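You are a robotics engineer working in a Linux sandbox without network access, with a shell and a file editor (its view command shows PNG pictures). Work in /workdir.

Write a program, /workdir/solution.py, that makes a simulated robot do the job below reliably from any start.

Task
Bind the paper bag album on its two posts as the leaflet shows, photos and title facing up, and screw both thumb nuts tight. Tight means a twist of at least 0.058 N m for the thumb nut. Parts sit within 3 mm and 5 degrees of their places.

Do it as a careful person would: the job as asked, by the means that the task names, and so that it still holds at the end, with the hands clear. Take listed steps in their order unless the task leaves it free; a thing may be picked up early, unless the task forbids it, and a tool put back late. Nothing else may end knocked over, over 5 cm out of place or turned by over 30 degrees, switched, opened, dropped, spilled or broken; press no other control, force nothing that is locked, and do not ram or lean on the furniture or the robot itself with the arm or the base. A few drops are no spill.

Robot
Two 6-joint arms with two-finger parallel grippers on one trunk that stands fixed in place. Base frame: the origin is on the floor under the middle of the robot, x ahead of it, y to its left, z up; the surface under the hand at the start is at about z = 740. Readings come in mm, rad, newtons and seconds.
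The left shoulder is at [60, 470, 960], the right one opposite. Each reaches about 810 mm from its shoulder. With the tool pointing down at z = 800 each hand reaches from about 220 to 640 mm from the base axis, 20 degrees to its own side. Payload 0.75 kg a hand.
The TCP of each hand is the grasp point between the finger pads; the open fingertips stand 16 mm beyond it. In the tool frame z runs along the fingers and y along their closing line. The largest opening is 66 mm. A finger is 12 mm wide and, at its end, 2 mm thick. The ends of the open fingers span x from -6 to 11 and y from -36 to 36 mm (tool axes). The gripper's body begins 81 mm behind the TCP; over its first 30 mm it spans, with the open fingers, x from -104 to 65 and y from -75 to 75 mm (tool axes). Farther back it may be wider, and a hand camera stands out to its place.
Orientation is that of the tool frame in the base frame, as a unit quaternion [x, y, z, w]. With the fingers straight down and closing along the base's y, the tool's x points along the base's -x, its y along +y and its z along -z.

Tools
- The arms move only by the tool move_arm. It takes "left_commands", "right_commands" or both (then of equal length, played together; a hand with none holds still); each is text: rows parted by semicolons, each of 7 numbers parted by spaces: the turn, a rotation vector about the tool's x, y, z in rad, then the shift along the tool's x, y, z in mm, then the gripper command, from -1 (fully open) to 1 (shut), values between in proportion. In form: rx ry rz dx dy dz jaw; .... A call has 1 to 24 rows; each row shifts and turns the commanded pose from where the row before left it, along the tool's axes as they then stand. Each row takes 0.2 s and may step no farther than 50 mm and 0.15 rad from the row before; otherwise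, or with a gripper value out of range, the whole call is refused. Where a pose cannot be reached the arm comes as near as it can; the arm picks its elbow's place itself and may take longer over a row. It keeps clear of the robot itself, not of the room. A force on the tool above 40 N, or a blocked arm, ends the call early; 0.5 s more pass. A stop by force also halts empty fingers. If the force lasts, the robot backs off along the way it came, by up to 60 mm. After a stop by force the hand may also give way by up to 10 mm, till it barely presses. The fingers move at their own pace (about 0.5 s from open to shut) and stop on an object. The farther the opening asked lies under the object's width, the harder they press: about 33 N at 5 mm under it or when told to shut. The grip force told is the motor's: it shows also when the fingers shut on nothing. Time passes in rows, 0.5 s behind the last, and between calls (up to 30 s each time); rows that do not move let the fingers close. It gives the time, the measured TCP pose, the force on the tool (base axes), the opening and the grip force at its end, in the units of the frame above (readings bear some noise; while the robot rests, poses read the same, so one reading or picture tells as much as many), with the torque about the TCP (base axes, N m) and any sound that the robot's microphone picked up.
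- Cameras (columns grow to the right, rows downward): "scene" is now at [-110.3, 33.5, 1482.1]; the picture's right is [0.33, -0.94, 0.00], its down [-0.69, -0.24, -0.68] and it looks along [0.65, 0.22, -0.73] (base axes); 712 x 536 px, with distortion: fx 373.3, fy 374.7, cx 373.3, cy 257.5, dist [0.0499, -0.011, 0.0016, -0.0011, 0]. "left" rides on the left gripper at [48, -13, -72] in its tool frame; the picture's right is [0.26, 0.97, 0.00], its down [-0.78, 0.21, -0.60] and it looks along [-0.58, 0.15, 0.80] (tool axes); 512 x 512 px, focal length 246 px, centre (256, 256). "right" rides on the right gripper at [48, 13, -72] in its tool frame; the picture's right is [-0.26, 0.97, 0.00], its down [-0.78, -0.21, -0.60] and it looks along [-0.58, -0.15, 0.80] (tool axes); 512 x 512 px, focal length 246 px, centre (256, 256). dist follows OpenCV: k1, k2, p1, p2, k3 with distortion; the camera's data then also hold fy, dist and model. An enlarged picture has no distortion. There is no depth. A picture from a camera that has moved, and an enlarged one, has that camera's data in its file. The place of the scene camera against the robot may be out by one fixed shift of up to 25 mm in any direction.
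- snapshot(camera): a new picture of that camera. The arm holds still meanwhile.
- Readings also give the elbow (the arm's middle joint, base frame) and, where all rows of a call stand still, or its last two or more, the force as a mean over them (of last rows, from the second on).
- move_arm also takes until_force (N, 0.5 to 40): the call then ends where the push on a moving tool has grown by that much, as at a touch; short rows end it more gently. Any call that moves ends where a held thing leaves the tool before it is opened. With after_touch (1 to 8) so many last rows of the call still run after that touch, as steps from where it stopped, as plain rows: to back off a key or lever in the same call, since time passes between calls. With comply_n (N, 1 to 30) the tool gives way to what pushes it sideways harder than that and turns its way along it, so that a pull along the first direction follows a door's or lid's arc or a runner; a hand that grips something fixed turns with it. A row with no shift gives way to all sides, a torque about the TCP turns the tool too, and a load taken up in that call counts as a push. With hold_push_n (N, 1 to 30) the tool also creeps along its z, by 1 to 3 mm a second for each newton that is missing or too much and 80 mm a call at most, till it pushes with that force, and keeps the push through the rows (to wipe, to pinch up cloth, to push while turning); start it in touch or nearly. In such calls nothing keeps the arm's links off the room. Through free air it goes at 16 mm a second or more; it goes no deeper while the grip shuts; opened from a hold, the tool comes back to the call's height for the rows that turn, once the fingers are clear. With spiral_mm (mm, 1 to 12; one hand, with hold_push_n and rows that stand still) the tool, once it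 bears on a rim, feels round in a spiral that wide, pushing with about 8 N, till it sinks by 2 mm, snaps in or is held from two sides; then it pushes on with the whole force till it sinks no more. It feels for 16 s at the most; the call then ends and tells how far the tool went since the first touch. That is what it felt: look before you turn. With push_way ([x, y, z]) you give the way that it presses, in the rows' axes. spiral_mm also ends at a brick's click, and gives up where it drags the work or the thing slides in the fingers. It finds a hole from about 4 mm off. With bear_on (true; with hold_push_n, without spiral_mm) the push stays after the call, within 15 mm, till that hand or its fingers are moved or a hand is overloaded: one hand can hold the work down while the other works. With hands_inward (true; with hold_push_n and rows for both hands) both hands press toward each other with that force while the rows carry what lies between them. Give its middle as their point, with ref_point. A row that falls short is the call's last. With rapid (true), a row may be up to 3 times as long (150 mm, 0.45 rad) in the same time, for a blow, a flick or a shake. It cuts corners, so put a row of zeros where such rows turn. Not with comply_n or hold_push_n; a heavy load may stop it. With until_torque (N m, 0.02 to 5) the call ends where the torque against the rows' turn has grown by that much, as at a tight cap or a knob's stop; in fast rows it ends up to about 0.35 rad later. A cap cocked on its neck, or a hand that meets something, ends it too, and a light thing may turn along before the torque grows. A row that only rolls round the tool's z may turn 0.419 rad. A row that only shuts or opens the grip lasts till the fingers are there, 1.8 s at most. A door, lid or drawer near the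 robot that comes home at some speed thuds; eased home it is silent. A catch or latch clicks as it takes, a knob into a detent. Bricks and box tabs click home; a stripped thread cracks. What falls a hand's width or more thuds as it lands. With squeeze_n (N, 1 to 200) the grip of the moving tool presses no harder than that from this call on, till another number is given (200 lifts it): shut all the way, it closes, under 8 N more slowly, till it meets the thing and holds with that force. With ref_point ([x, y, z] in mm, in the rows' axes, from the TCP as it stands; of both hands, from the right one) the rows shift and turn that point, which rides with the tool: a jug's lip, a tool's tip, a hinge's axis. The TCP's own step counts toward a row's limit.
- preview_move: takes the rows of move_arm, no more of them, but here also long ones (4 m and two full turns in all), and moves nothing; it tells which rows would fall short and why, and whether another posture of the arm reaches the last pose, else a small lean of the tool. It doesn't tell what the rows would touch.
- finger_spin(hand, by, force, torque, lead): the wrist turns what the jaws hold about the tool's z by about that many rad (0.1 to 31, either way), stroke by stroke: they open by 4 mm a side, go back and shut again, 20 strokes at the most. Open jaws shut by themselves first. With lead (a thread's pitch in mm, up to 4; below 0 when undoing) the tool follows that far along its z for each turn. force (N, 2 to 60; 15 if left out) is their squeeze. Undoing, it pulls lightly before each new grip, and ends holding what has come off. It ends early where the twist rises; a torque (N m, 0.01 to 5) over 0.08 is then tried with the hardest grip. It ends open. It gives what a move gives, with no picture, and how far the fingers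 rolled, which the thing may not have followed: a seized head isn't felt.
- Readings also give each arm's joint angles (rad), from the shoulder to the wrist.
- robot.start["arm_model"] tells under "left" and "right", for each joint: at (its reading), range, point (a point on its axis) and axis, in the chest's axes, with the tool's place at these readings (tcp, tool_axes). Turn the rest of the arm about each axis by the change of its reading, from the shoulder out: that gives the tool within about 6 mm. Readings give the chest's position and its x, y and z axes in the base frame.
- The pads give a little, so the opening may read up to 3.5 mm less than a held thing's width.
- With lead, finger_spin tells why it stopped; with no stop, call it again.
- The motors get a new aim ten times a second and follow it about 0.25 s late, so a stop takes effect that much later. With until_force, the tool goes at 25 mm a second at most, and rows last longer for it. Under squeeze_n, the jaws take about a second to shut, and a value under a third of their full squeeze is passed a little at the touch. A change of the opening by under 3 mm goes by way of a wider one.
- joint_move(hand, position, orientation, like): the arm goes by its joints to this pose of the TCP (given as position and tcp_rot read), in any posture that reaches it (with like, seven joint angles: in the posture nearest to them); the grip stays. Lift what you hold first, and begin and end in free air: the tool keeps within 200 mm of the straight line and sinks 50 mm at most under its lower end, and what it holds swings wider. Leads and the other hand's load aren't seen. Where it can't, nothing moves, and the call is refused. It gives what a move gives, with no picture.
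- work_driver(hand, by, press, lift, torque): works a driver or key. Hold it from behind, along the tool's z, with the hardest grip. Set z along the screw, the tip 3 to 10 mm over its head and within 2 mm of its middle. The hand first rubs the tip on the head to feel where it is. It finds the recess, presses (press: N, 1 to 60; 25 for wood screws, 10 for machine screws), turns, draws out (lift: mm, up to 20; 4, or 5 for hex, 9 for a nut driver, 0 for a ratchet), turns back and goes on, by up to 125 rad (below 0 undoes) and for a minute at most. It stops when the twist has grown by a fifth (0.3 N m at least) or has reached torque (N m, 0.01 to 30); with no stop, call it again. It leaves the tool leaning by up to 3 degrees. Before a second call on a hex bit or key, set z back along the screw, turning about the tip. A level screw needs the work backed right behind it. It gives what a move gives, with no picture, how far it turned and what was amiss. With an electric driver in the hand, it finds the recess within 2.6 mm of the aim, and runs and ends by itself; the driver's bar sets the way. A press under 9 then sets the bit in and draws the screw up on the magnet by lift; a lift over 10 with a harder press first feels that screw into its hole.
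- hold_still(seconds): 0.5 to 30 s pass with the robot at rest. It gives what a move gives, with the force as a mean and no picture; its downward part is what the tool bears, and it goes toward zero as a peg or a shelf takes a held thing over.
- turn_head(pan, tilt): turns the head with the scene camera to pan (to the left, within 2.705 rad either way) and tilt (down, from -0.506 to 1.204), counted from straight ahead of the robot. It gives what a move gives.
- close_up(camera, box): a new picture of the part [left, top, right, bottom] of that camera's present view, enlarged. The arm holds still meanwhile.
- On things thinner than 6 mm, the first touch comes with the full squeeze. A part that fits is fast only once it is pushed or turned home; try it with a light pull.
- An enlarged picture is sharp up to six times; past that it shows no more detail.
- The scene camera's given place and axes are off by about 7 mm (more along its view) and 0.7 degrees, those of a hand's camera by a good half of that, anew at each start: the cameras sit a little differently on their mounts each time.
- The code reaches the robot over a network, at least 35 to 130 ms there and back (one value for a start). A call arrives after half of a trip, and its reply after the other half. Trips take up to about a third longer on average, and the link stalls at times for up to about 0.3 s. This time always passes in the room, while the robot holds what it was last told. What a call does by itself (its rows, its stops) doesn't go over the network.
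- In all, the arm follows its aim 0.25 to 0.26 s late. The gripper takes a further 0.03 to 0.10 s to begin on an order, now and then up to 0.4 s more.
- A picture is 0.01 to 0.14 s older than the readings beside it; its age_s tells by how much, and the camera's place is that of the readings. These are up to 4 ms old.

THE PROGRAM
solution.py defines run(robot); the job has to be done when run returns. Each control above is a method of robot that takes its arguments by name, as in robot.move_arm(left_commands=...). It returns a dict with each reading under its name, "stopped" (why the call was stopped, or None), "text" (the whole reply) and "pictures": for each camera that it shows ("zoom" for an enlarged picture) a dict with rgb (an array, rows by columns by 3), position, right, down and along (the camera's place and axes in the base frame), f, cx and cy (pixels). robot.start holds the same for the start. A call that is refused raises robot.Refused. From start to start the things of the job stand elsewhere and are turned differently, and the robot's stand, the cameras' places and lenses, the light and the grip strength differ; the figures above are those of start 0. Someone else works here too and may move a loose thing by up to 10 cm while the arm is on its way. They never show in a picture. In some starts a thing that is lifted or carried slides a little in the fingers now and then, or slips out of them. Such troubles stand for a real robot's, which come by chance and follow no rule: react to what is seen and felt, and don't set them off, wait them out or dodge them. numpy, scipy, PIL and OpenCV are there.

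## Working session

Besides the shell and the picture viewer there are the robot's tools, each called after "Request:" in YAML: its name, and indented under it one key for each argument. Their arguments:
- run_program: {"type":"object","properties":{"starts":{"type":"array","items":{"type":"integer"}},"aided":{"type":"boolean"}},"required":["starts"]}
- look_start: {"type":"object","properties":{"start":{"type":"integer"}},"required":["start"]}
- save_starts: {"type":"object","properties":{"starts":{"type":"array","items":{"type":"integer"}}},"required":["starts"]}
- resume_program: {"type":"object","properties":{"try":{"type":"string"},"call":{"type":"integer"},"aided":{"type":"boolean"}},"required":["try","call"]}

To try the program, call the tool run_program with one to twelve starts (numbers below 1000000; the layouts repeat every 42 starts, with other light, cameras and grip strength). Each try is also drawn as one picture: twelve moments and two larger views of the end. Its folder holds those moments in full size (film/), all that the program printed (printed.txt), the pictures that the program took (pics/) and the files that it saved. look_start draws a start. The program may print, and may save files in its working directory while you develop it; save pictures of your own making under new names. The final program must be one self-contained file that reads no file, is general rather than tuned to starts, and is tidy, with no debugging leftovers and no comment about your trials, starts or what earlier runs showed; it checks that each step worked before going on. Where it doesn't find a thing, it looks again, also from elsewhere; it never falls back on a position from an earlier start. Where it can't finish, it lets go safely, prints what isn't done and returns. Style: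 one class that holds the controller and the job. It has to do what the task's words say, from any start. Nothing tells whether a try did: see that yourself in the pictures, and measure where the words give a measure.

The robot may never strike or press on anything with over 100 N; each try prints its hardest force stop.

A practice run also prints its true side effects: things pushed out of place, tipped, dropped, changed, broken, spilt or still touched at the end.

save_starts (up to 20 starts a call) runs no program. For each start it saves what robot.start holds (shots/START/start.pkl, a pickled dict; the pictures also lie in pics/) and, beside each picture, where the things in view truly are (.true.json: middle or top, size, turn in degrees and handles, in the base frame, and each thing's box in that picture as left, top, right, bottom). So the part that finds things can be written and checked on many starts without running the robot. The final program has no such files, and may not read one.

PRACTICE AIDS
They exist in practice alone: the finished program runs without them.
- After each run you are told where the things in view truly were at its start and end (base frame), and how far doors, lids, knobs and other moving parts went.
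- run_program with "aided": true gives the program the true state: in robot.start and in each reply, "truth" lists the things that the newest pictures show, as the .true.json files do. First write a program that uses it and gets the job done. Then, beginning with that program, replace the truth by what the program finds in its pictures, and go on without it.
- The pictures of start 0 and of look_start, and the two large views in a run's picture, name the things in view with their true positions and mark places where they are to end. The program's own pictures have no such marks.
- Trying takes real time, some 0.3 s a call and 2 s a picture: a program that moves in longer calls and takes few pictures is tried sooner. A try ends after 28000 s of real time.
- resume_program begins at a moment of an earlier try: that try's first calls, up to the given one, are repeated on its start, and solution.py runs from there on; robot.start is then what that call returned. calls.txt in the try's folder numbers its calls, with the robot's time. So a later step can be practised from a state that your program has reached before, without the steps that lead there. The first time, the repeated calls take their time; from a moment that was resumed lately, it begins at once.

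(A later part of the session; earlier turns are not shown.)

```bash
cd /workdir; sed -n 1041,1560p solution.py
```

```text
        if thing.kind == 'sheet':
            return best(np.arange(7, 13.6, 0.4))
        return min(best(side * np.arange(6.8, 9.3, 0.3)) for side in (-1, 1))

    @staticmethod
    def outline_of(view, thing):
        """The edges that a strip or a nut shows to a camera."""
        if thing.kind == 'strip':
            a, b, c, d = thing.middle + (STRIP * [[-1, -1, 1], [1, -1, 1], [1, 1, 1], [-1, 1, 1]]) @ thing.axes.T
            return np.vstack([stroke(a, b, 22)[1:-1], stroke(b, c, 7)[1:-1], stroke(c, d, 22)[1:-1], stroke(d, a, 7)[1:-1]]
                             + [ring(hole, HOLE, thing.axes, 12) for hole in holes(thing)])
        skin = np.vstack([ring(thing.middle + z * thing.axes[:, 2], r, thing.axes, 40)[:, 0] for z, r in NUT_SHAPE])
        hull = skin[cv2.convexHull(project(view, skin).astype(np.float32), returnPoints=False)[:, 0]]
        hull = np.vstack([hull, hull[:1]])
        length = np.r_[0, np.cumsum(norm(np.diff(project(view, hull), axis=0)))]
        marks = np.linspace(0, length[-1], 48, endpoint=False)
        points = np.stack([np.interp(marks, length, column) for column in hull.T], 1)
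        along = np.diff(hull, axis=0)[np.searchsorted(length, marks, 'right') - 1]
        return np.stack([points, unit(along)], 1)

    def visible(self, view, points, without=()):
        """Which points the camera has a free view of."""
        lines = points[:, None] + np.arange(4, 160, 4)[:, None] * unit(view.p - points)[:, None]
        free = in_view(view, points, 3) & (distances(lines, self.obstacles(without)) > 0).all(1)
        if view.arm is not None:
            arm = self.left if view.arm == 'left' else self.right
            free &= self.unhidden(arm, project(self.eye(arm), points), self.width(arm)) > 2
        return free

    def support(self, view, points, tangents):
        """How clearly edges run through these points in these directions."""
        pixels = project(view, points)
        along = project(view, points + 0.1 * tangents) - pixels
        facing = 2 * np.arctan2(along[..., 0], -along[..., 1])
        edges = cv2.remap(self.edges(view), pixels.reshape(-1, pixels.shape[-2], 2).astype(np.float32), None,
                          cv2.INTER_LINEAR).reshape(pixels.shape)
        return np.maximum(edges[..., 0] * np.cos(facing) + edges[..., 1] * np.sin(facing), 0)

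    def see_loose(self, view, thing, reach, swing, without=()):
        """Shifts and turns a lying strip or nut till it fits the picture; gives the fit and the share in view."""
        grain = norm(thing.middle - view.p) / view.f
        for step in (max(reach / 14, grain), grain / 3):
            outline = self.outline_of(view, thing)
            seen = self.visible(view, outline[:, 0], without)
            if seen.sum() < 10:
                return thing, 0.0, 0.0
            shifts = np.linspace(-reach, reach, 2 * int(reach / step) + 3)
            swings = np.linspace(-swing, swing, 2 * int(swing * 40 / step) + 1) * (swing * 40 >= step)
            moves = lattice(shifts, shifts, swings)
            turned = about(Z, moves[:, 2]).transpose(0, 2, 1)
            points = (outline[seen, 0] - thing.middle) @ turned + (thing.middle + moves * [1, 1, 0])[:, None]
            fit = self.support(view, points, outline[seen, 1] @ turned).mean(1)
            best = (fit * (1 - 0.03 * norm(moves[:, :2]) / reach)).argmax()
            thing = changed(thing, middle=thing.middle + moves[best] * [1, 1, 0], axes=turned[best].T @ thing.axes)
            reach, swing = 1.5 * step, min(swing, 1.5 * step / 40)
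        return thing, fit[best], seen.mean()

    @staticmethod
    def fingertips(arm, state):
        """The pixels at which the hand's camera has the open fingertips."""
        camera = changed(arm.camera, p=arm.camera.p + state[SEAT], R=turn(state[SEAT_TURN]) @ arm.camera.R)
        return project(camera, FINGERTIPS.mean(1))

    def see_fingers(self, arm, views):
        """Finds them in the mean of some pictures, where they stay sharp and dark while the rest blurs."""
        grey = cv2.GaussianBlur(np.log(np.mean([view.rgb for view in views], (0, 3)) + 12).astype(np.float32), (0, 0), 0.8)
        camera = changed(arm.camera, p=arm.camera.p + arm.state[SEAT], R=turn(arm.state[SEAT_TURN]) @ arm.camera.R)
        shifts, found = lattice(*[np.arange(-20, 20.1, 0.33)] * 2), []
        for side, (a, b, c, d, e) in zip((1, -1), FINGERTIPS):
            points, along = np.vstack([stroke(a, b, 14), stroke(c, d, 10), stroke(d, e, 14)]).swapaxes(0, 1)
            pixels = project(camera, points)
            out = side * unit(project(camera, points + along) - pixels)[:, ::-1] * [1, -1]
            inner, outer = [cv2.remap(grey, (pixels + shifts[:, None] + gap * out).astype(np.float32), None, cv2.INTER_LINEAR)
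                            for gap in (-1, 1)]
            fit = np.tanh(1.5 * (outer - inner)).mean(1)
            found.append(shifts[fit.argmax()])
        before = vars(arm).copy()
        arm.tips = self.fingertips(arm, arm.state) + found
        self.fit_arm(arm)
        if arm.misfit > before['misfit'] + 30:
            vars(arm).update(before)

    # ------------------------------------------------------ finding the things

    def scene(self, points):
        """An enlarged picture of the scene camera that shows these points."""
        pixels, size = project(self.head, points), self.head.rgb.shape[1::-1]
        window = np.clip(np.r_[pixels.min(0) - 4, pixels.max(0) + 4], 0, [*size, *size]).round().astype(int)
        view = self.view_of(self.call('close_up', camera='scene', box=window.tolist())['pictures']['zoom'])
        return changed(self.head, rgb=view.rgb, f=view.f, c=view.c, edges=None)

    def find_board(self, yaws):
        """Sets the scene camera's place over the board; gives the board's place and turn in the base frame."""
        for pan in (None, 0.0, 0.35, -0.35):
            if pan is not None:
                self.call('turn_head', pan=pan, tilt=0.8)
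            self.head = told = self.view_of(self.call('snapshot', camera='scene')['pictures']['scene'])
            wide = shrunk(self.scene(lattice([200, 750], [-480, 600], [MAT])), 2.5)
            for yaw in yaws:
                back = about(Z, -yaw)
                shift, _ = self.slide_camera(changed(wide, p=back @ told.p, R=back @ told.R),
                                             -lattice(np.arange(330, 620, 4), np.arange(-300, 350, 4), [0]) @ back.T)
                self.head = changed(told, p=back @ told.p + shift, R=back @ told.R)
                found = self.locate(self.scene(lattice([-205, 205], [-115, 155], [MAT])), 0.035, 35)
                if found is not None and self.count_squares(found):
                    self.head = changed(told, p=found.p, R=found.R, mat_tint=found.mat_tint)
                    if self.board_drawn:
                        yaw = turn_of(told.R @ found.R.T)[2]
                    return (told.p - about(Z, yaw) @ found.p - shift @ back) * [0.5, 0.5, 0], yaw
        raise Trouble('the board was not found')

    def order_of_slots(self):
        """The rack's slots in the order in which their sheets are bound."""
        view = self.scene(lattice([-130, 130], [RACK - 60, RACK + 60], [760, 890]))
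        patches = np.array([lattice([x - 4], RACK + np.arange(15, 46, 5), np.arange(850, 871, 5)) for x in SLOTS[:4]])
        seen = np.median(cv2.remap(tint_of(view), project(view, patches).astype(np.float32), None, cv2.INTER_LINEAR), 1)
        order = [int(norm(seen - tint).argmin()) for tint in PAGES.values()]
        if len(set(order)) < 4:
            raise Trouble('the four pages were not told apart')
        return order + [4]

    def brass(self, view):
        """The pixels at the middles of the brass blobs that are about as large as a nut, glare and all."""
        tint, grain = tint_of(view), self.grain(view)
        mask = (tint[..., 1] + 1.3 * tint[..., 0] < -0.25) & (tint[..., 1] < -0.5) & (tint[..., 0] > 0.05)
        middles = []
        for blobs in (mask, mask | (view.rgb[..., 1] > 235)):
            blobs = cv2.morphologyEx(blobs.astype(np.uint8), cv2.MORPH_CLOSE, disc(2 / grain))
            for contour in cv2.findContours(blobs, cv2.RETR_EXTERNAL, cv2.CHAIN_APPROX_NONE)[0]:
                middle, sides, _ = cv2.minAreaRect(contour)
                sides = np.array(sides) * ((at_height(view, middle, MAT) - view.p) @ view.R[:, 2]) / view.f
                u, v, width, height = cv2.boundingRect(contour)
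                if sides.min() > 4.5 and 11 < sides.max() < 38 and mask[v:v + height, u:u + width].any():
                    middles.append(middle)
        return np.reshape(middles, (-1, 2))

    @staticmethod
    def grain(view):
        """The size of a pixel on the mat, in the middle of the picture."""
        return min(norm(at_height(view, np.array(view.rgb.shape[1::-1]) / 2, MAT) - view.p), 1000) / view.f

    def floors(self, view, pixel, height):
        """The places on the album, the mat or the table where a thing so high may be if it shows at a pixel."""
        on_album, on_mat, on_table = [at_height(view, pixel, z + height) for z in (self.top, MAT, TABLE)]
        beyond_mat = [(abs(place[:2]) - BOARD).max() for place in (on_mat, on_table)]
        fits = [(abs(on_album[:2] - [40, 0]) < [62, 70]).all() and norm((self.posts - on_album)[:, :2]).min() > 11,
                beyond_mat[0] < 3 and distances(on_mat, self.things['nest']) > 2, 3 < beyond_mat[1] < 90]
        return [place for place, fit in zip((on_album, on_mat, on_table), fits) if fit]

    def spot_nuts(self, view, ceiling):
        for pixel in self.brass(view):
            for place in self.floors(view, pixel, NUT[2]):
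                if self.visible(view, place[None] + 6 * Z, [*self.loose, 'board'])[0]:
                    if place[2] < ceiling:
                        yield part('nut', place), 0.5
                    break

    def spot_strips(self, view):
        """Strips by their two holes: dark spots in white."""
        step, spots = 0.7, lattice(np.arange(-230, 231, 10), np.arange(-410, 431, 10), [MAT + 4])
        spots = spots[in_view(view, spots) & (norm(spots - view.p) < 2.5 * (view.p[2] - MAT))]
        if not len(spots):
            return
        corner, size = spots.min(0) - [10, 10, 0], np.ptp(spots, axis=0)[:2] / step + 30
        grey, tint = [flatten(view, image, corner, step * X, step * Y, size)
                      for image in (np.log(view.rgb.astype(np.float32).mean(-1) + 12), norm(tint_of(view)))]
        grey = cv2.GaussianBlur(grey, (0, 0), 1.0)
        dark = cv2.GaussianBlur(np.minimum(cv2.morphologyEx(grey, cv2.MORPH_BLACKHAT, disc(10 / step)), 0.5), (0, 0), 2.5)
        pale = cv2.GaussianBlur((tint < 0.3).astype(np.float32), (0, 0), 5) > 0.6
        v, u = np.nonzero((dark >= cv2.dilate(dark, disc(8 / step))) & (dark > 0.12) & pale)
        points = corner + np.c_[u, v, 0 * u] * step
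        points = points[self.visible(view, points + 10 * Z, [*self.loose, 'board'])]
        for i, j in zip(*np.nonzero(np.triu(abs(norm(points - points[:, None]) - 74) < 14))):
            pixels = project(view, points[[i, j]])
            middles = self.floors(view, pixels.mean(0), 4) + [at_height(view, pixels.mean(0), 772.0)]
            fits = []
            for middle in middles:
                ends = at_height(view, pixels, middle[2])
                along = ends[1] - ends[0]
                on_rails = abs(ends[:, 0].mean() - np.mean(RAILS)) < 15 and abs(along[0]) > 55 and middle[1] > RAIL_ENDS[0]
                if abs(norm(along) - SPAN) < 3 and (middle[2] == 772) == on_rails:
                    strip = part('strip', ends.mean(0) - 2 * Z, about(Z, np.arctan2(along[1], along[0])))
                    fits.append(self.see_loose(view, strip, 2, 0.03, [*self.loose, 'rail0', 'rail1']))
            strip, fit, share = max(fits, key=lambda found: found[1], default=(None, 0, 0))
            if fit > 0.5 and share > 0.4 and self.is_white(view, strip):
                yield strip, fit * share

    def is_white(self, view, strip):
        """Whether a strip's face is evenly pale, and no darker than what lies beside it."""
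        points = strip.middle + lattice(np.delete(np.arange(-49, 50, 7), [2, 12]), [-12, -4, 4, 12], [2]) @ strip.axes.T
        seen = self.visible(view, points, [*self.loose, 'rail0', 'rail1']).reshape(-1, 4)[:, 1:3].all(1)
        pixels = project(view, points).reshape(-1, 4, 2).astype(np.float32)
        grey = np.log(cv2.remap(view.rgb, pixels, None, cv2.INTER_LINEAR).mean(-1) + 12)[seen]
        tint = norm(cv2.remap(tint_of(view), pixels, None, cv2.INTER_LINEAR))[seen]
        good = (tint[:, 1:3] < 0.35).all(1) & (grey[:, 1:3].min(1) > grey[:, [0, 3]].min(1) + 0.04)
        return seen.sum() > 3 and good.mean() > 0.6

    def note_loose(self, view, ceiling=800):
        """Enters the loose strips and nuts that a picture shows; higher than the ceiling, brass may be print."""
        for thing, worth in [*self.spot_strips(view), *self.spot_nuts(view, ceiling)]:
            thing.worth = worth
            same = [name for name, other in self.loose.items() if other.kind == thing.kind
                    and norm(other.middle - thing.middle) < 26
                    and (thing.kind == 'nut' or abs((other.middle - thing.middle) @ thing.axes[:, 1]) < 14)]
            if not same or self.loose[same[0]].worth < worth:
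                self.loose[same[0] if same else '%s%d' % (thing.kind, next(self.numbers))] = thing

    def survey(self):
        """Finds the loose things anew with the scene camera."""
        for arm in self.arms:
            self.park(arm)
        inspected = [self.loose[name] for name in self.known('nut')]
        self.loose = {name: thing for name, thing in self.loose.items()
                      if not self.visible(self.head, thing.middle[None], [name])[0]}
        for y in (-250, 20, 290):
            self.note_loose(self.scene(lattice([-205, 205], [y - 135, y + 135], [745])))
        for name, thing in self.loose.items():
            if thing.kind == 'nut':
                self.loose[name] = next((nut for nut in inspected if norm(nut.middle - thing.middle) < 5), thing)

    @staticmethod
    def bore(view, nut):
        """How sharp a step the picture has round the hole in a nut's underside."""
        mouths = nut.middle + lattice(*[np.linspace(-0.9, 0.9, 7)] * 2, [-NUT[2]]) @ nut.axes.T
        points = mouths[:, None, None] + [ring(0, 2.6 + out, nut.axes)[:, 0] for out in (-0.9, -0.3, 0.3, 0.9)]
        pixels = project(view, points).reshape(-1, 24, 2).astype(np.float32)
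        soft = cv2.GaussianBlur(view.rgb[..., :2].astype(np.float32), (0, 0), 0.8)
        logs = np.log(cv2.remap(soft, pixels, None, cv2.INTER_LINEAR) + 8).reshape(-1, 4, 24, 2)
        return norm(logs[:, 2] - logs[:, 1] - (logs[:, 3] - logs[:, 0]) / 3).mean(1).max()

    def see_nut(self, view, name):
        """How a nut lies, by its outline and its hole in a close picture; None if it isn't there."""
< truncated lines 234-268 >
...    tilts = [0] if abs(np.cos(best.lie[0])) < 0.01 else np.arange(-2, 3) * 0.08
            best = best_of(fitted(best.floor, *lie) for lie in best.lie + lattice(tilts, np.arange(-3, 4) * 0.05))
        return changed(best, sure=sure)

    def look_at(self, points, distance, without=(), toward=Z):
        """Sets a hand's camera before these points; gives its arm and its picture, or None twice."""
        for arm in sorted(self.arms, key=lambda arm: norm(np.mean(points, 0) + arm.state[ORIGIN] - arm.shoulder)):
            self.park(self.other(arm))
            posture = self.viewpoint(arm, points, distance, toward, 0.8, without)
            if posture is not None:
                self.travel(arm, posture)
                return arm, self.look(arm)
        return None, None

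    def inspect(self, name):
        """Looks at a nut from close by, and at one of its ends, to learn how it lies; forgets it if it isn't there."""
        toward = unit(Z - 0.3 * X)
        for attempt in range(3):
            arm, _ = self.look_at([self.loose[name].middle + 7 * Z], 130 + 30 * attempt, [name, 'board'], toward)
            if arm is not None:
                nut = self.see_nut(self.zoom(arm, [self.loose[name].middle], 34), name)
                if nut is None:
                    break
                self.loose[name], end = nut, nut.axes[:, 2] * [1, 1, 0] + 0.3 * nut.axes[2, 2] ** 8 * Y
                if nut.sure:
                    break
                toward = unit(Z + 1.3 * end * (-1) ** (attempt + ((self.shoulder(arm) - nut.middle) @ end < 0)))
        if self.loose[name].worth < 1:
            del self.loose[name]

    def known(self, kind):
        """The names of the loose strips, or of the nuts that have been inspected."""
        return [name for name, thing in self.loose.items() if thing.kind == kind and (kind == 'strip' or thing.worth > 1)]

    def search(self, kind, needed):
        """Looks for strips or nuts till so many are known: with the scene camera, then wherever that can't see."""
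        self.survey()
        for spot in [None, *[[x, y, MAT + 8] for x, y in HIDDEN], [40, 0, self.top + 8]]:
            if spot is not None:
                arm, view = self.look_at([spot], 230, self.loose)
                if arm is not None:
                    self.note_loose(view, spot[2] + 20 if kind == 'nut' else 800)
            for name, thing in list(self.loose.items()):
                if kind == thing.kind == 'nut' and thing.worth < 1:
                    self.inspect(name)
            if len(self.known(kind)) >= needed:
                return

    # -------------------------------------------------------- choosing a grip

    def grips(self, kind, shut):
        """Ways to hold a strip or a nut: its middle and axes in the tool's frame, how awkward each is,
        and how much more so for setting it on the posts, when the camera has to see it well.

        The thing may lie askew between the open fingers; it turns straight as they shut.
        """
        pad = np.array([3.5, 0, 16])
        if kind == 'strip':
            tilt, skew, along = lattice(np.radians([-48, -40, -32, -24, -16, -8, 0, 8, 16, 24, 30, 35, 39]),
                                        np.arange(-3, 4) * 0.3, np.arange(-48, 49, 8)).T
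            askew = skew * (not shut)
            axes = about(Y, -tilt) @ about(X, np.pi) @ about(Z, askew)
            up = axes[..., 2]
            middle = pad - (3.5 * abs(up[:, :1]) - 2) * up - along[:, None] * axes[..., 0]
            awkward = abs(tilt) * 2 + abs(skew) * 20 + (along / 30) ** 2
            seen = np.all([in_view(arm.camera, holes(part(kind, middle, axes)), 22) for arm in self.arms], (0, 2))
            blind = np.where(seen & (tilt > -0.45) & (abs(along) < 41), abs(tilt - 0.35) * 5, np.inf)
            opening = 23 + 8 * abs(askew) + 18 * askew ** 2
        else:
            tilts = np.r_[-54, -51, -45, -40, -35, -30:-8:3, -5, 0, 10, 20, 25, 30, 36, 39]
            tilts = np.r_[tilts, (tilts + 360) % 360 - 180, -110, -90, -70, 70, 90, 110]
            tilt, skew, aside = lattice(np.radians(tilts), [-0.19, 0, 0.19], [-2.5, 0, 2.5]).T
            askew = skew * (not shut)
            axes = about(Y, -tilt) @ about(X, np.pi + askew)
            middle = pad - np.outer(3.5 - 23 * askew ** 2, Z) + np.outer(aside, X)
            awkward = abs(tilt) + abs(skew) * 20 + abs(aside)
            blind = np.where((abs(tilt - 0.45) < 0.3) & (skew == 0), abs(tilt - 0.55) * 9, np.inf)
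            opening = np.full(len(tilt), 25.0)
        return SimpleNamespace(middle=middle, axes=axes, awkward=awkward, blind=blind, skew=skew, opening=opening)

    def reach_cost(self, arm, tcp, axes, opening, without=()):
        """How awkward these tool poses are, with the way down to them; infinite where they can't be had."""
        shape, tcp, axes = tcp.shape[:-1], tcp.reshape(-1, 3), axes.reshape(-1, 3, 3)
        low, high = self.solve(arm, tcp + 1.5 * Z, axes), self.solve(arm, tcp + 35 * Z, axes)
        margin = np.minimum(np.minimum(low, high) - JOINT_LOW, JOINT_HIGH - np.maximum(low, high))
        cost = (np.maximum(1 - margin / [0.3, 0.3, 0.6, 0.4, 0.3, 0.4], 0) ** 2).sum(1) * 8
        good = np.nonzero((margin > [0.1, 0.02, 0.1, 0.1, 0.1, 0.1]).all(1))[0]
        for q, room in ((low, 0), (high, 3)):
            good = good[self.clearance(arm, q[good], opening, without, mate_at=PARKED) > room]
        return np.where(np.isin(np.arange(len(cost)), good), cost, np.inf).reshape(shape)

    def ways_to_hold(self, thing, grips, without, shunned=()):
        """For each arm and grip, the cost of holding a thing that lies so, and the best of its like poses."""
        first, count = thing.axes, 2 if thing.kind == 'strip' else 36
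        if thing.kind == 'nut' and abs(first[2, 2]) < 0.97:
            first, count = frame(first[:, 2], np.cross(Z, first[:, 2])), 2
        alike = first @ about(Z, np.arange(count) * 2 * np.pi / count)
        tool = alike @ grips.axes.transpose(0, 2, 1)[:, None]
        tcp = thing.middle - apply(tool, grips.middle[:, None])
        cost = np.full((2, *tcp.shape[:2]), np.inf)
        for opening in np.unique(grips.opening):
            some = grips.opening == opening
            cost[:, some] = [self.reach_cost(arm, tcp[some], tool[some], opening, without) for arm in self.arms]
        for axes in shunned:
            cost += 5 * np.exp(((tool * axes).sum((-2, -1)) - 3) / 0.15)
        return cost.min(-1), alike[cost.argmin(-1)]

    def resting_places(self, thing, name=None):
        """Poses on the free mat in which a loose thing may be put down to be gripped anew."""
        others = self.obstacles(['board', 'table', name])
        spots = lattice(np.arange(-130, 131, 20), np.arange(-130, 311, 20), [MAT + 2])
        room = distances(spots, others)
        chosen = []
        for spot in spots[np.argsort(-room)][:(room > 30).sum()]:
            if all(norm(spot - other) > 75 for other in chosen):
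                chosen.append(spot)
        for x, y, _ in chosen[:7]:
            if thing.kind == 'nut':
                yield part('nut', [x, y, MAT + NUT[2]], about(X, np.pi * (thing.axes[2, 2] < -0.9)))
            for yaw in np.arange(8) * np.pi / 8:
                line = [x, y, MAT + STRIP[2]] + np.linspace(-55, 55, 13)[:, None] * about(Z, yaw)[:, 0]
                if thing.kind == 'nut':
                    yield part('nut', [x, y, MAT + NUT[0]], about(Z, 2 * yaw) @ about(Y, np.pi / 2))
                elif distances(line, others).min() > 20 and (abs(line[:, :2]) < BOARD).all():
                    yield part('strip', line[6], about(Z, yaw))

    def plan_carry(self, name, goal, halts, direct=True):
        """The first leg of the best way to bring a loose thing to a goal pose, with halts to change the grip."""
        thing = self.loose[name]
        wide, shut = self.grips(thing.kind, False), self.grips(thing.kind, True)
        take, taken = self.ways_to_hold(thing, wide, [name], self.misses)
        give, given = self.ways_to_hold(goal, shut, [name, 'post0', 'post1'])
        take, give = take + shut.awkward, give + shut.blind
        some, stops = np.arange(take.shape[1]), [(goal, give, given)]
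        total, which = take + give, np.zeros(take.shape, int)
        if halts and np.isfinite(take.min()) and (total.min() > 10 or not direct):
            some = np.unique([np.argsort(cost, axis=1)[:, :10] for cost in (take, give + shut.awkward)])
            if thing.kind == 'nut' and thing.axes[2, 2] < 0.9:
                some = np.union1d(some, np.nonzero(shut.skew == 0)[0])
            grips = SimpleNamespace(**{key: values[some] for key, values in vars(shut).items()})
            take, taken, stops = take[:, some], taken[:, some], [(goal, give[:, some], given[:, some])]
            stops += [(place, *self.ways_to_hold(place, grips, [name])) for place in self.resting_places(thing, name)]
            hold = np.array([cost for _, cost, _ in stops])
            rest = np.r_[0, np.full(len(stops) - 1, np.inf)][:, None, None]
            for _ in range(halts):
                rest[1:, 0, 0] = 7 + (hold[1:] + grips.awkward + (hold + rest).min(0)).min((1, 2))
            rest[0] = 0 if direct else np.inf
            total, which = take + (hold + rest).min(0), (hold + rest).argmin(0)
        side, grip = np.unravel_index(total.argmin(), total.shape)
        (place, _, placed), index = stops[which[side, grip]], some[grip]
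        return SimpleNamespace(cost=total.min(), name=name, arm=self.arms[side], final=place is goal,
                               opening=wide.opening[index], skew=wide.skew[index],
                               wide=part(thing.kind, wide.middle[index], wide.axes[index]),
                               shut=part(thing.kind, shut.middle[index], shut.axes[index]),
                               taken=changed(thing, axes=taken[side, grip]), placed=changed(place, axes=placed[side, grip]))

    # ------------------------------------------------------------ held things

    def carried(self, arm):
        """The pose of what the hand holds."""
        tcp, axes = self.pose(arm)
        return part(arm.held.kind, tcp + axes @ arm.held.middle, axes @ arm.held.axes)

    def attach(self, arm, thing):
        """Notes that the hand holds a thing that has this pose now."""
        tcp, axes = self.pose(arm)
        arm.held = part(thing.kind, (thing.middle - tcp) @ axes, axes.T @ thing.axes)

    def width(self, arm):
        return self.now[arm.name + '_grip_width']

    def grasp(self, arm, force):
        """Shuts the fingers and gives the width of what they hold."""
        return self.set_jaws(arm, 0, 1, squeeze_n=force)

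    def ungrasp(self, arm, width):
        arm.held = None
        self.set_jaws(arm, width, 1)

    def fix_load(self, arm, eye, reach=8):
        """Finds how the held sheet or strip lies in the fingers, by the camera of the given arm."""
        thing, (tcp, axes) = self.carried(arm), self.pose(arm)
        pivot, tries, found = tcp + axes @ PAD, [(reach, 1, 0), (22, 3, 0)], []
        if thing.kind == 'sheet':
            tries[1:] = [(45, 3, swing) for swing in (0, 0.4, -0.4, 0.8, -0.8)]
        for reach, slack, swing in tries:
            swung = about(thing.axes[:, 2], swing)
            guess = part(thing.kind, pivot + swung @ (thing.middle - pivot), swung @ thing.axes)
            found.append(self.see_holes(self.zoom(eye, holes(guess), reach + 5), guess, pivot, SLACK[thing.kind] * slack, reach))
            if found[-1][1] > 0.42:
                break
        seen, fit = max(found, key=lambda each: each[1])
        if fit < 0.33:
            raise Trouble('the holes of the held %s were not seen' % thing.kind)
        self.attach(arm, seen)

    def can_give(self, arm, goal):
        """Whether the hand, as it holds its load, has room to bring it to a pose on the posts."""
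        posture = self.solve(arm, *tool_for(goal, arm.held))
        return self.clearance(arm, posture, without=('post0', 'post1', 'stack'))[0] > -8

    def seat(self, kind, z, tilt=0.0):
        """The pose of a sheet or a strip with its holes round the posts."""
        along = self.posts[1] - self.posts[0]
        return part(kind, [*self.posts.mean(0)[:2], z], about(Z, np.arctan2(along[1], along[0])) @ about(X, -tilt))

    def align(self, arm, goal, **limits):
        return self.settle(arm, goal.middle, goal.axes @ arm.held.axes.T, arm.held.middle, **limits)

    def lower(self, arm, z):
        """Lowers the held part's middle to a height by the shoulder."""
        return self.sink(arm, arm.held.middle, self.carried(arm).middle[2] - z)

    # ------------------------------------------------------- pages and cover

    def plan_sheet(self, slot):
        """A sheet as it stands in the rack, and how the right hand holds it best: near its free corner."""
        arm, cover = self.right, slot == 4
        sheet = part('sheet', [SLOTS[slot], RACK, 770 if cover else 767], np.stack([Y, -Z, -X], 1))
        slant, side = lattice(np.radians(np.arange(45, 81, 2.5)), [1, -1]).T
        axes = frame(np.outer(np.sin(slant), Y) - np.outer(np.cos(slant), Z), np.outer(side, X))
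        tcp = sheet.middle + [0, -45 if cover else -42, 103 if cover else 86] + 0 * axes[..., 2]
        grips = [part('sheet', (sheet.middle - p) @ R, R.T @ sheet.axes) for p, R in zip(tcp, axes)]
        seat = self.seat('sheet', TIPS - 4, 0.12)
        over, turned = map(np.array, zip(*[tool_for(seat, grip) for grip in grips]))
        costs = [self.reach_cost(arm, tcp, axes, 28, ['sheet%d' % slot]), self.reach_cost(arm, over, turned, 12, ['stack']),
                 self.reach_cost(arm, over - 40 * turned[..., 2], turned, 12)]
        cost = np.convolve(np.minimum(costs, 30).sum(0), [0.03, 0, 1, 0, 0.03], 'same') + 6 * abs(slant - 1.05) - side
        return sheet, grips[cost.argmin()]

    def watch_posts(self):
        """Sets the left camera over the posts, measures them and tells what lies uppermost between them."""
        points = np.vstack([self.posts + [0, 6, 0], self.posts + [0, -26, 24]])
        if self.left.jaw > -1:
            self.set_jaws(self.left, OPENING, 1)
        for distance, leeway in ((165, 0.3), (200, 0.8), (140, 0.6)):
            posture = self.viewpoint(self.left, points, distance, unit(Z + 0.25 * Y), leeway, ('post0', 'post1'))
            if posture is not None:
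                self.travel(self.left, posture)
                self.look(self.left)
                uppermost = self.fix_posts(self.left)
                if uppermost:
                    return uppermost
        raise Trouble('the posts were not seen')

    def fix_posts(self, eye):
        view = self.zoom(eye, self.posts, 14)
        posts, fit = self.see_posts(view, 4)
        if fit < 0.25:
            return None
        self.posts = posts
        near, far = [self.material(view, np.r_[post[:2], self.top + 2], np.eye(3)) for post in posts]
        return near if near == far else 'askew'
```

```bash
cd /workdir; sed -n 1561,2068p solution.py
```

```text
    def draw_sheet(self, slot):
        """Takes a sheet out of the rack."""
        if 'sheet%d' % slot not in self.things:
            raise Trouble('a sheet was lost on its way')
        arm, (sheet, grip), self.drawn = self.right, self.plan_sheet(slot), slot
        tcp, axes = tool_for(sheet, grip)
        self.set_jaws(arm, 30, 1)
        self.travel(arm, self.solve(arm, tcp - 50 * axes[:, 2], axes))
        self.look(arm)
        self.glide(arm, tcp, axes, pace=0.5)
        self.settle(arm, tcp, axes, np.zeros(3), 1.2, (-2, 2), tries=2)
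        if not 0.8 < self.grasp(arm, 200) < 11:
            raise Trouble('no sheet was gripped')
        del self.things['sheet%d' % slot]
        self.attach(arm, sheet)
        self.glide(arm, tcp + 30 * Z, axes, pace=0.3)
        self.glide(arm, tcp + (50 if slot == 4 else 140) * Z, axes, pace=0.7)

    def thread(self, arm, eye, tilt):
        """Brings the holes of the held part over the posts and onto them."""
        kind = arm.held.kind
        for attempt in range(5):
            goal = self.seat(kind, TIPS + 1, tilt)
            if not self.can_give(arm, goal):
                raise Trouble('the %s has slid too far in the fingers' % kind)
            self.align(arm, goal, within=2.5, above=(5, 12), tries=3)
            self.fix_load(arm, eye)
            self.align(arm, goal, within=0.7, above=(2.5, 11))
            self.lower(arm, TIPS - 2)
            self.glide(arm, *tool_for(self.seat(kind, TIPS - 5, tilt), arm.held), pace=0.1, learn=False)
            self.fix_load(arm, eye)
            miss = holes(self.carried(arm)) - self.posts
            if (norm(miss[:, :2]) < 3.5).all() and (miss[:, 2] < 1).all():
                return
            self.glide(arm, *tool_for(self.seat(kind, TIPS + 8, tilt), arm.held), pace=0.2, learn=False)
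        raise Trouble('the holes did not go onto the posts')

    def add_layer(self):
        self.top += 4
        self.things['stack'] = block(*ALBUM, self.top + 3)

    def return_sheet(self):
        """Stands the held sheet back in its slot."""
        arm = self.right
        tcp, axes = tool_for(self.plan_sheet(self.drawn)[0], arm.held)
        self.travel(arm, self.solve(arm, tcp + 45 * Z, axes))
        self.look(arm)
        self.settle(arm, tcp + 25 * Z, axes, np.zeros(3), 0.8, (-2, 5))
        self.glide(arm, tcp + 2 * Z, axes, pace=0.2)
        self.ungrasp(arm, 30)
        self.glide(arm, tcp - 50 * axes[:, 2], axes, pace=0.4)
        self.things['sheet%d' % self.drawn] = standing(self.drawn)

    def bind_sheet(self, number, again):
        arm, slot, (kind, tilt) = self.right, self.slots[number], ('cover', 0.15) if number == 4 else ('page', 0.1)
        if (again or not number) and self.watch_posts() == kind:
            return self.add_layer()
        if arm.held is not None and not self.can_give(arm, self.seat('sheet', TIPS + 1, tilt)):
            self.return_sheet()
        if arm.held is None:
            self.draw_sheet(slot)
        tcp, axes = tool_for(self.seat('sheet', TIPS + 24, tilt), arm.held)
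        self.travel(arm, self.solve(arm, tcp + (-14, 8, -26)[again % 3] * Y, axes))
        self.look(self.left)
        self.fix_load(arm, self.left, 25)
        self.thread(arm, self.left, tilt)
        self.ungrasp(arm, 14)
        tcp, axes = self.pose(arm)
        self.glide(arm, tcp - 42 * axes[:, 2], axes, pace=0.4)
        if self.fix_posts(self.left) != kind:
            raise Trouble('the %s does not lie on the posts' % kind)
        self.add_layer()

    # ----------------------------------------------------------- loose things

    def choose(self, names, goal, direct=True):
        """The plan for the one of these loose things that is easiest to bring to a goal, if need be by a tight way."""
        for halts, self.caution, dearest in ((0, 1.0, 10), (2, 1.0, 1e3), (2, 0.2, 1e3), (2, -0.6, 1e3))[not direct:]:
            plans = [self.plan_carry(name, goal, halts, direct) for name in names]
            self.caution, plan = 1.0, min(plans, key=lambda plan: plan.cost, default=None)
            if plan is not None and plan.cost < dearest:
                return plan
        return None

    def approach(self, plan):
        """Brings the open hand over a loose thing and looks whether it still lies there; after two misses it feels instead."""
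        arm, strip = plan.arm, plan.taken.kind == 'strip'
        self.park(self.other(arm))
        self.set_jaws(arm, plan.opening, 1)
        tcp, axes = tool_for(plan.taken, plan.wide)
        self.travel(arm, self.solve(arm, tcp + 35 * Z, axes))
        self.look(arm)
        view = self.zoom(arm, self.outline_of(self.eye(arm), plan.taken)[:, 0], 12)
        seen, fit, share = self.see_loose(view, plan.taken, 5 if strip else 3, 0.06 * strip, [plan.name])
        if share < 0.3:
            return True
        if fit > 0.28:
            plan.taken = seen
        if fit > 0.58 or len(self.misses) > 2:
            return True
        if strip:
            return fit > 0.45 and self.is_white(view, seen)
        return fit > 0.28 and (norm(at_height(view, self.brass(view), seen.middle[2]) - seen.middle) < 10).any()

    def take(self, plan):
        """Grips a loose thing and lifts it; tells whether it is held."""
        arm, thing, point = plan.arm, plan.taken, plan.wide.middle
        tcp, axes = tool_for(thing, plan.wide)

        def height():
            return self.slopes(arm, point)[1][2] - thing.middle[2]

        self.glide(arm, tcp + 16 * Z, axes, pace=0.4)
        if height() < 28:
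            self.settle(arm, thing.middle + 16 * Z, axes, point, 1.5, (-4, 4), tries=2)
            self.glide(arm, tcp + 2 * Z, axes, pace=0.2)
        if height() < 12:
            self.settle(arm, thing.middle, axes, point, 1.5, (0, 6), (0.04, 0.04, 0.03), tries=2)
            self.sink(arm, point, height() + (thing.kind == 'strip'))
        width, (least, most) = self.grasp(arm, 14) if height() < 8 else 0, WIDTHS[thing.kind]
        if not least < width < most:
            if width > 10 and plan.skew:
                self.drag(plan)
            self.release(arm, plan.opening)
            return False
        self.attach(arm, thing)
        middle = plan.shut.middle + (arm.held.middle - point) * [1, 0, 1]
        arm.held = part(thing.kind, middle, arm.held.axes @ plan.wide.axes.T @ plan.shut.axes)
        self.glide(arm, tcp + (35 if tcp[2] < 800 else max(880 - tcp[2], 25)) * Z, axes, pace=0.4)
        return True

    def drag(self, plan):
        """Slides a thing that is held too poorly to be lifted a little way, to where it can be gripped better."""
        arm, (tcp, axes), thing = plan.arm, self.pose(plan.arm), plan.taken
        shifts = about(Z, np.arange(12) * np.pi / 6) @ (40 * X)
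        self.attach(arm, thing)
        ways = [self.line(arm, (tcp + 4 * Z, axes), (tcp + 4 * Z + shift, axes), 6) for shift in shifts]
        room = np.minimum([self.clearance(arm, way, 20, [plan.name]).min() for way in ways], 2)
        arm.held, grips = None, self.grips(thing.kind, False)
        costs = [(self.ways_to_hold(changed(thing, middle=thing.middle + shift), grips, [plan.name])[0] + grips.awkward).min()
                 if free > room.max() - 3 else np.inf for shift, free in zip(shifts, room)]
        if np.isfinite(min(costs)):
            self.glide(arm, tcp + shifts[np.argmin(costs)], pace=0.15, learn=False)

    def release(self, arm, width):
        """Opens the fingers and lifts them clear."""
        self.ungrasp(arm, width)
        tcp, _ = self.pose(arm)
        self.glide(arm, tcp + (35 if tcp[2] < 800 else max(890 - tcp[2], 25)) * Z, pace=0.5)

    def put_down(self, arm, place):
        tcp, axes = tool_for(place, arm.held)
        self.travel(arm, self.solve(arm, tcp + 35 * Z, axes))
        self.look(arm)
        self.glide(arm, tcp + 3 * Z, axes, pace=0.3)
        self.lower(arm, place.middle[2] - 0.5)
        self.release(arm, 26)

    def put_aside(self, arm):
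        """Lays the held strip or nut on the free mat, wherever that is handiest."""
        grip = SimpleNamespace(middle=arm.held.middle[None], axes=arm.held.axes[None], opening=np.array([26.0]))
        found, side, held, arm.held = [], int(arm is self.right), arm.held, None
        for place in self.resting_places(changed(held, axes=DOWN @ held.axes)):
            cost, axes = self.ways_to_hold(changed(place, middle=place.middle + 2 * Z), grip, [])
            found.append((cost[side, 0], changed(place, axes=axes[side, 0])))
        arm.held, (cost, place) = held, min(found, key=lambda each: each[0])
        if not np.isfinite(cost):
            raise Trouble('there is no place to put a %s down' % held.kind)
        self.put_down(arm, place)

    def carry(self, plan):
        """Takes a loose thing and, if the plan is only a first leg, puts it down again; tells whether it is held."""
        self.misses.append(tool_for(plan.taken, plan.wide)[1])
        try:
            taken = self.approach(plan) and self.take(plan)
        finally:
            del self.loose[plan.name]
        if taken:
            self.misses.clear()
        if taken and not plan.final:
            self.put_down(plan.arm, plan.placed)
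        return plan.arm.held is not None

    def fetch(self, goal, needed):
        """Takes a strip or a nut in a grip that suits the goal; gives the arm and the pose to give the thing there."""
        for attempt in range(8):
            if attempt or len(self.known(goal.kind)) < needed:
                self.search(goal.kind, needed)
            names = self.known(goal.kind)
            plan = self.choose([name for name in names if self.loose[name].middle[2] > 800] or names, goal)
            if (plan is None or len(self.misses) > 2) and self.draw_board(names if plan is None else [plan.name]):
                continue
            if plan is None:
                raise Trouble('no loose %s was found within reach' % goal.kind)
            if self.carry(plan):
                return plan.arm, plan.placed
        raise Trouble('no %s could be taken' % goal.kind)

    def free_nuts(self, again):
        """Moves to the open mat any nut that the grown album would put out of reach."""
        goal = part('nut', [*self.posts[1, :2], STARTED])
        for _ in range(9):
            self.search('nut', 2)
            stack, self.things['stack'] = self.things['stack'], block(*ALBUM, 846)
            hemmed = [name for name in self.known('nut')
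                      if self.loose[name].middle[0] > NEST[0][1] and self.plan_carry(name, goal, 2).cost > 14]
            self.things['stack'] = stack
            plan = self.choose(hemmed, goal, direct=False)
            if (plan is None or len(self.misses) > 2) and self.draw_board(hemmed):
                continue
            if plan is None:
                return
            self.carry(plan)

    def bind_strip(self, needed, again):
        if again and self.watch_posts() == 'strip':
            return self.add_layer()
        arm, placed = self.fetch(self.seat('strip', TIPS - 4), needed)
        if placed.axes[0, 0] < 0:
            arm.held.axes = arm.held.axes @ about(Z, np.pi)
        self.travel(arm, self.solve(arm, *tool_for(self.seat('strip', TIPS + 16), arm.held)))
        self.look(arm)
        self.thread(arm, arm, 0)
        self.glide(arm, *tool_for(self.seat('strip', min(self.top + 8, TIPS - 6)), arm.held), pace=0.25, learn=False)
        self.release(arm, 24)
        if arm is self.right:
            self.park(arm)
        if self.watch_posts() != 'strip':
            raise Trouble('a strip does not lie on the posts')
        self.add_layer()

    # --------------------------------------------------------------- the board

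    def take_bearings(self, yaws):
        """Finds the board, which is turned by about one of these angles, and has the arms start afresh from it."""
        self.origin, yaw = self.find_board(yaws)
        for arm in self.arms:
            arm.usual[ORIGIN], arm.usual[YAW] = self.origin, yaw
            arm.state, arm.doubt, arm.misfit, arm.looks, arm.tips = arm.usual.copy(), np.eye(26), 0.0, [], None
        return yaw

    def plan_draw(self, arm):
        """The tool's pose on the rail or the empty holder by which an arm can draw its end of the board."""
        handles = ({'rail%d' % i: [x, np.mean(RAIL_ENDS), MAT + 3] for i, x in enumerate(RAILS)} if arm is self.left
                   else {'slot%d' % i: [x, RACK, MAT + 6] for i, x in enumerate(SLOTS)})
        along, tilt, side = lattice([-45, -20, 0, 20, 45], np.radians([-30, -15, 0, 15, 30]), [1, -1]).T
        axes, found = frame(np.outer(np.sin(tilt), Y) - np.outer(np.cos(tilt), Z), np.outer(side, X)), []
        for name, spot in handles.items():
            tcp = spot + np.outer(along, Y) - axes @ [3.5, 0, 16]
            awkward = 2 * abs(tilt) + abs(along) / 20 + abs(spot[0]) / 200
            found += zip(self.reach_cost(arm, tcp, axes, 40, [name]) + awkward, tcp, axes)
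        cost, tcp, axes = min(found, key=lambda each: each[0])
        if not np.isfinite(cost):
            raise Trouble('the board cannot be gripped')
        return tcp, axes

    def draw_board(self, names):
        """Draws that end of the board a little nearer at which one of these things lies out of reach; only once."""
        far = [self.loose[name].middle for name in names if (self.loose[name].middle > [60, -400, MAT]).all()]
        if self.board_drawn or not far:
            return False
        arm = min(self.arms, key=lambda arm: norm(far[0] - self.shoulder(arm)))
        tcp, axes = self.plan_draw(arm)
        self.park(self.other(arm))
        self.set_jaws(arm, 40, 1)
        self.travel(arm, self.solve(arm, tcp + 35 * Z, axes))
        self.look(arm)
        self.glide(arm, tcp - 3 * Z, axes, pace=0.3, learn=False)
        if not 4 < self.grasp(arm, 200) < 26:
            raise Trouble('the board was not gripped')
        self.board_drawn, self.misses, before = True, [], self.origin
        self.glide(arm, tcp - DRAW * X - 9 * Z, axes, pace=0.12, learn=False)
        self.glide(arm, *self.pose(arm), learn=False)
        self.release(arm, 40)
        self.park(arm)
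        yaw = self.take_bearings(-arm.side * np.array([0.15, 0.1, 0.2, 0.05, 0.25, 0.0]))
        for name, thing in self.things.items():
            if name.startswith(('stand', 'leaflet')):
                self.things[name] = box((thing[:3] + before - self.origin) @ about(Z, yaw), thing[3:6], -yaw)
        self.prepare(False)
        return True

    # --------------------------------------------------------------- the nuts

    def fix_post(self, view, index):
        tip = self.posts[index]
        pixels, fit = self.sightings(view, self.post_outline(view, tip, TIPS - self.top), tip, 3.5, 1)
        if fit.sum() < 0.25:
            raise Trouble('a post was not seen')
        self.posts[index] = at_height(view, pixels[0], TIPS)

    def fix_nut(self, arm, view):
        """Finds where the held nut is, by the hand's own camera."""
        nut, coarse = self.carried(arm), shrunk(view, 2)
        pixels, fit = self.sightings(coarse, self.outline_of(coarse, nut), nut.middle, 6, 1)
        if fit.sum() < 0.2:
            raise Trouble('the held nut was not seen')
        self.attach(arm, changed(nut, middle=at_height(coarse, pixels[0], nut.middle[2])))

    def set_nut(self, arm, index, axes):
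        """Lowers the held nut onto a post, till it rests on the thread; once there, it is not lifted again."""
        back = -17 * unit((axes @ arm.held.axes.T)[:, 0] * [1, 1, 0])

        def over(z, aside=0):
            return part('nut', np.r_[self.posts[index, :2], z] + aside, axes)

        self.travel(arm, self.solve(arm, *tool_for(over(PERCHED + 14, back), arm.held)))
        for attempt in range(5):
            self.look(arm)
            self.align(arm, over(PERCHED, back), within=2.5, above=(4, 10), tries=2)
            view = self.zoom(arm, [self.posts[index], self.carried(arm).middle], 15)
            self.fix_post(view, index)
            self.fix_nut(arm, view)
            if self.bore(view, changed(self.carried(arm), axes=DOWN @ axes)) > 0.3:
                raise Trouble('the held nut is upside down')
            self.align(arm, over(PERCHED), within=0.6, above=(3.5, 9), tries=8)
            self.lower(arm, STARTED - 0.5)
            for slide in range(4):
                self.lower(arm, STARTED - 1.5)
                self.fix_nut(arm, self.zoom(arm, [self.carried(arm).middle], 15))
                miss = self.carried(arm).middle - over(STARTED).middle
                if norm(miss[:2]) < 1.3 and miss[2] < 2.2 or norm(miss[:2]) > 3.5 or slide == 3:
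                    break
                self.glide(arm, self.pose(arm)[0] - miss * [1, 1, 0] - Z, pace=0.1, learn=False)
            if norm(miss[:2]) < 3.5 and miss[2] < PERCHED - STARTED + 1:
                if miss[2] > 2.2:
                    self.stir(arm, -miss * [1, 1, 0])
                return self.release(arm, 28)
            self.glide(arm, self.pose(arm)[0] + 12 * Z, pace=0.2, learn=False)
        raise Trouble('a nut did not go onto its post')

    def stir(self, arm, shift):
        """Moves the held nut round a small circle, pressing lightly, so that it sinks if it is perched on the post's tip."""
        tcp, axes = self.pose(arm)
        circle = np.vstack([about(Z, np.linspace(0, 8, 30)) @ (1.8 * X), np.zeros(3)])
        self.follow(arm, self.solve(arm, tcp + shift + circle - 2.5 * Z, axes + np.zeros((31, 1, 1))), 0.03, learn=False)

    def on_thread(self, arm):
        """Whether the hand's load is a nut that may have caught on a post."""
        miss = self.carried(arm).middle - self.posts
        return arm.held.kind == 'nut' and norm(miss[:, :2]).min() < 3.5 and miss[0, 2] < 6

    def plan_stroke(self, middle, without):
        """The arm, and the tool's axes along the handiest stroke that turns a nut down."""
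        found = []
        for tilt in np.radians([20, -20, 28, -28, -32, 36, -36, -40, 44, -44, -51]):
            axes = about(Z, -STEP * np.arange(108)) @ about(X, np.pi) @ about(Y, tilt)
            tcp = middle - axes @ PAD
            for arm in self.arms:
                cost = self.reach_cost(arm, tcp, axes, 28, without)
                cost[1:][abs(np.diff(self.solve(arm, tcp, axes), axis=0)).max(1) > 0.25] = np.inf
                for length in (9, 13, 18):
                    worst = np.lib.stride_tricks.sliding_window_view(cost, length + 1).max(1)
                    first = worst.argmin()
                    found.append((np.log(length) - 1.2 * abs(tilt) - 0.12 * worst[first], arm, axes[first:first + length + 1]))
        worth, arm, axes = max(found, key=lambda each: each[0])
        if not np.isfinite(worth):
            raise Trouble('a nut cannot be turned from anywhere')
        return arm, axes

    def turn_nut(self, arm, middle, axes, hard):
        """One stroke and the way back, with the fingertips on the cover.

        It tells whether the nut stood still, which shows as its ribs pry the fingers open.
        """
        def postures(depth, some):
            return self.solve(arm, middle - np.outer(depth, Z) - some @ PAD, some)

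        widths, depth = [self.grasp(arm, 10)], PRESS + 3 * hard
        if widths[0] > 19.5:
            widths = [self.grasp(arm, 18)]
        if not 14 < widths[0] < 20:
            raise Trouble('a nut is not on its post')
        if hard:
            self.follow(arm, postures(depth, axes[:1]), learn=False)
            widths = [self.set_jaws(arm, 0, 3, squeeze_n=200)]
        for some in np.array_split(axes[1:], 3 if hard else 1):
            self.follow(arm, postures(depth, some), 0.5 if hard else 0.9, learn=False)
            widths.append(self.width(arm))
        self.set_jaws(arm, 27, 1)
        back = axes[np.r_[len(axes) - 1:-1:-1, 0, 0]]
        self.follow(arm, postures(np.r_[np.zeros(len(axes)), TOUCH / 2, TOUCH], back), 1.15, learn=False)
        return np.ptp(widths) > 0.55

    def screw_nut(self, index, turns):
        """Runs a nut down its post with a light grip, then turns it with the hardest; tells whether it came fast."""
        middle = np.r_[self.posts[index, :2], GRIPPED]
        arm, axes = self.plan_stroke(middle, ['post%d' % index, 'stack'])
        self.park(self.other(arm))
        self.set_jaws(arm, 27, 1)
        tcp = middle - axes[0] @ PAD
        self.travel(arm, self.solve(arm, tcp + 32 * Z, axes[0]))
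        self.look(arm)
        self.glide(arm, tcp + 18 * Z, axes[0], pace=0.4)
        self.settle(arm, tcp + 18 * Z, axes[0], np.zeros(3), 1.5, (-3, 3), tries=3)
        light, still = round(turns * 2 * np.pi / STEP / (len(axes) - 1)), 0
        for count in range(light + 24):
            # The rows are relative, so their small errors add up unless the command is set anew.
            if count % 3 == 0 or count >= light:
                self.take_up(arm)
                self.glide(arm, tcp - TOUCH * Z, axes[0], pace=0.2, learn=False)
            if count < light:
                self.turn_nut(arm, middle, axes, False)
            else:
                still = still + 1 if self.turn_nut(arm, middle, axes[:10], True) else 0
            if still == 3:
                break
        self.release(arm, 27)
        self.take_up(arm)
        return still == 3

    def nut_height(self, index):
        """The height of the nut on a post, as a slanting look shows it; None if there is no nut."""
        nut = part('nut', [*self.posts[index, :2], SEATED + 2])
        arm, _ = self.look_at([nut.middle + 7 * Z], 150, ['post0', 'post1'], unit(Z + 0.9 * Y))
        if arm is None:
            raise Trouble('a post cannot be looked at')
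        view = shrunk(self.zoom(arm, [nut.middle], 25), 2)
        pixels, fit = self.sightings(view, self.outline_of(view, nut), nut.middle, 6, 1)
        if fit.sum() < 0.3:
            return None
        way = rays(view, pixels[0])
        middle = view.p + way * ((nut.middle - view.p)[:2] @ way[:2]) / (way[:2] @ way[:2])
        return middle[2] if norm((middle - nut.middle)[:2]) < 3 else None

    def fasten(self, index, again):
        """Puts a nut on a post and screws it tight."""
        height = self.nut_height(index) if again else None
        if height is None:
            arm, placed = self.fetch(part('nut', [*self.posts[index, :2], STARTED]), 1 + index)
            self.set_nut(arm, index, placed.axes)
            height = STARTED
        self.things['post%d' % index] = box([*self.posts[index, :2], TIPS], [9, 9, 10])
        firm = self.screw_nut(index, (height - SEATED) / LEAD + 0.6)
        height = self.nut_height(index)
        if not firm or height is None or height > SEATED + 2.5:
            raise Trouble('a nut did not come tight')

    # ----------------------------------------------------------------- the job

    def prepare(self, again):
        """Finds the board and what lies on it, and learns how the arms stand to it."""
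        if self.slots is None:
            self.things = {'table': block((200, 900), (-900, 900), 890)}
            for arm in self.arms:
                arm.state[ORIGIN] = 0
                self.take_up(arm)
            for arm in self.arms:
                self.park(arm)
            self.take_bearings([0.0])
            self.furnish()
            self.slots = self.order_of_slots()
        self.survey()
        for arm in (self.right, self.left):
            self.park(self.other(arm))
            self.calibrate(arm)

    def draw_back(self):
        """Lifts the hands into free air, lays aside a strip or a nut that they hold, and parks them."""
        for arm in self.arms:
            if arm.jaw > 0.9 and (arm.held is None or self.on_thread(arm)):
                self.ungrasp(arm, 27)
            tcp, _ = self.pose(arm)
            if tcp[2] < 890 or arm.held is not None and arm.held.kind == 'sheet':
                self.glide(arm, tcp + np.clip(900 - tcp[2], 45, 60) * Z, pace=0.3, learn=False)
        for arm in sorted(self.arms, key=lambda arm: arm.held is not None):
            if arm.held is not None and arm.held.kind != 'sheet':
                self.put_aside(arm)
            self.park(arm)

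    def achieve(self, step, *arguments):
        """Does a step; after a mishap it draws back, and the step looks how far it has got and goes on."""
        for again in range(5):
            try:
                if again:
                    self.draw_back()
                return step(*arguments, again)
            except Exception:
                if again == 4:
                    raise

    def let_go(self):
        """Leaves both hands empty and clear of the work."""
        self.draw_back()
        if self.right.held is not None:
            self.return_sheet()
            self.park(self.right)

    def work(self):
        steps = [('finding the parts', self.prepare), ('finding the nuts', self.free_nuts)]
        for i, colour in enumerate(PAGES):
            steps += [('the %s page' % colour, self.bind_sheet, i), ('spacer strip %d' % (i + 1), self.bind_strip, 4 - i)]
        steps += [('the front cover', self.bind_sheet, 4), ('the far nut', self.fasten, 1), ('the near nut', self.fasten, 0)]
        try:
            while steps:
                self.achieve(*steps[0][1:])
                del steps[0]
        except Exception as trouble:
            print('Not done: %s (%s).' % (', '.join(step[0] for step in steps), trouble))
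        try:
            self.let_go()
        except Exception as trouble:
            print('The hands could not be brought clear (%s).' % trouble)


def run(robot):
    AlbumBinder(robot).work()
```

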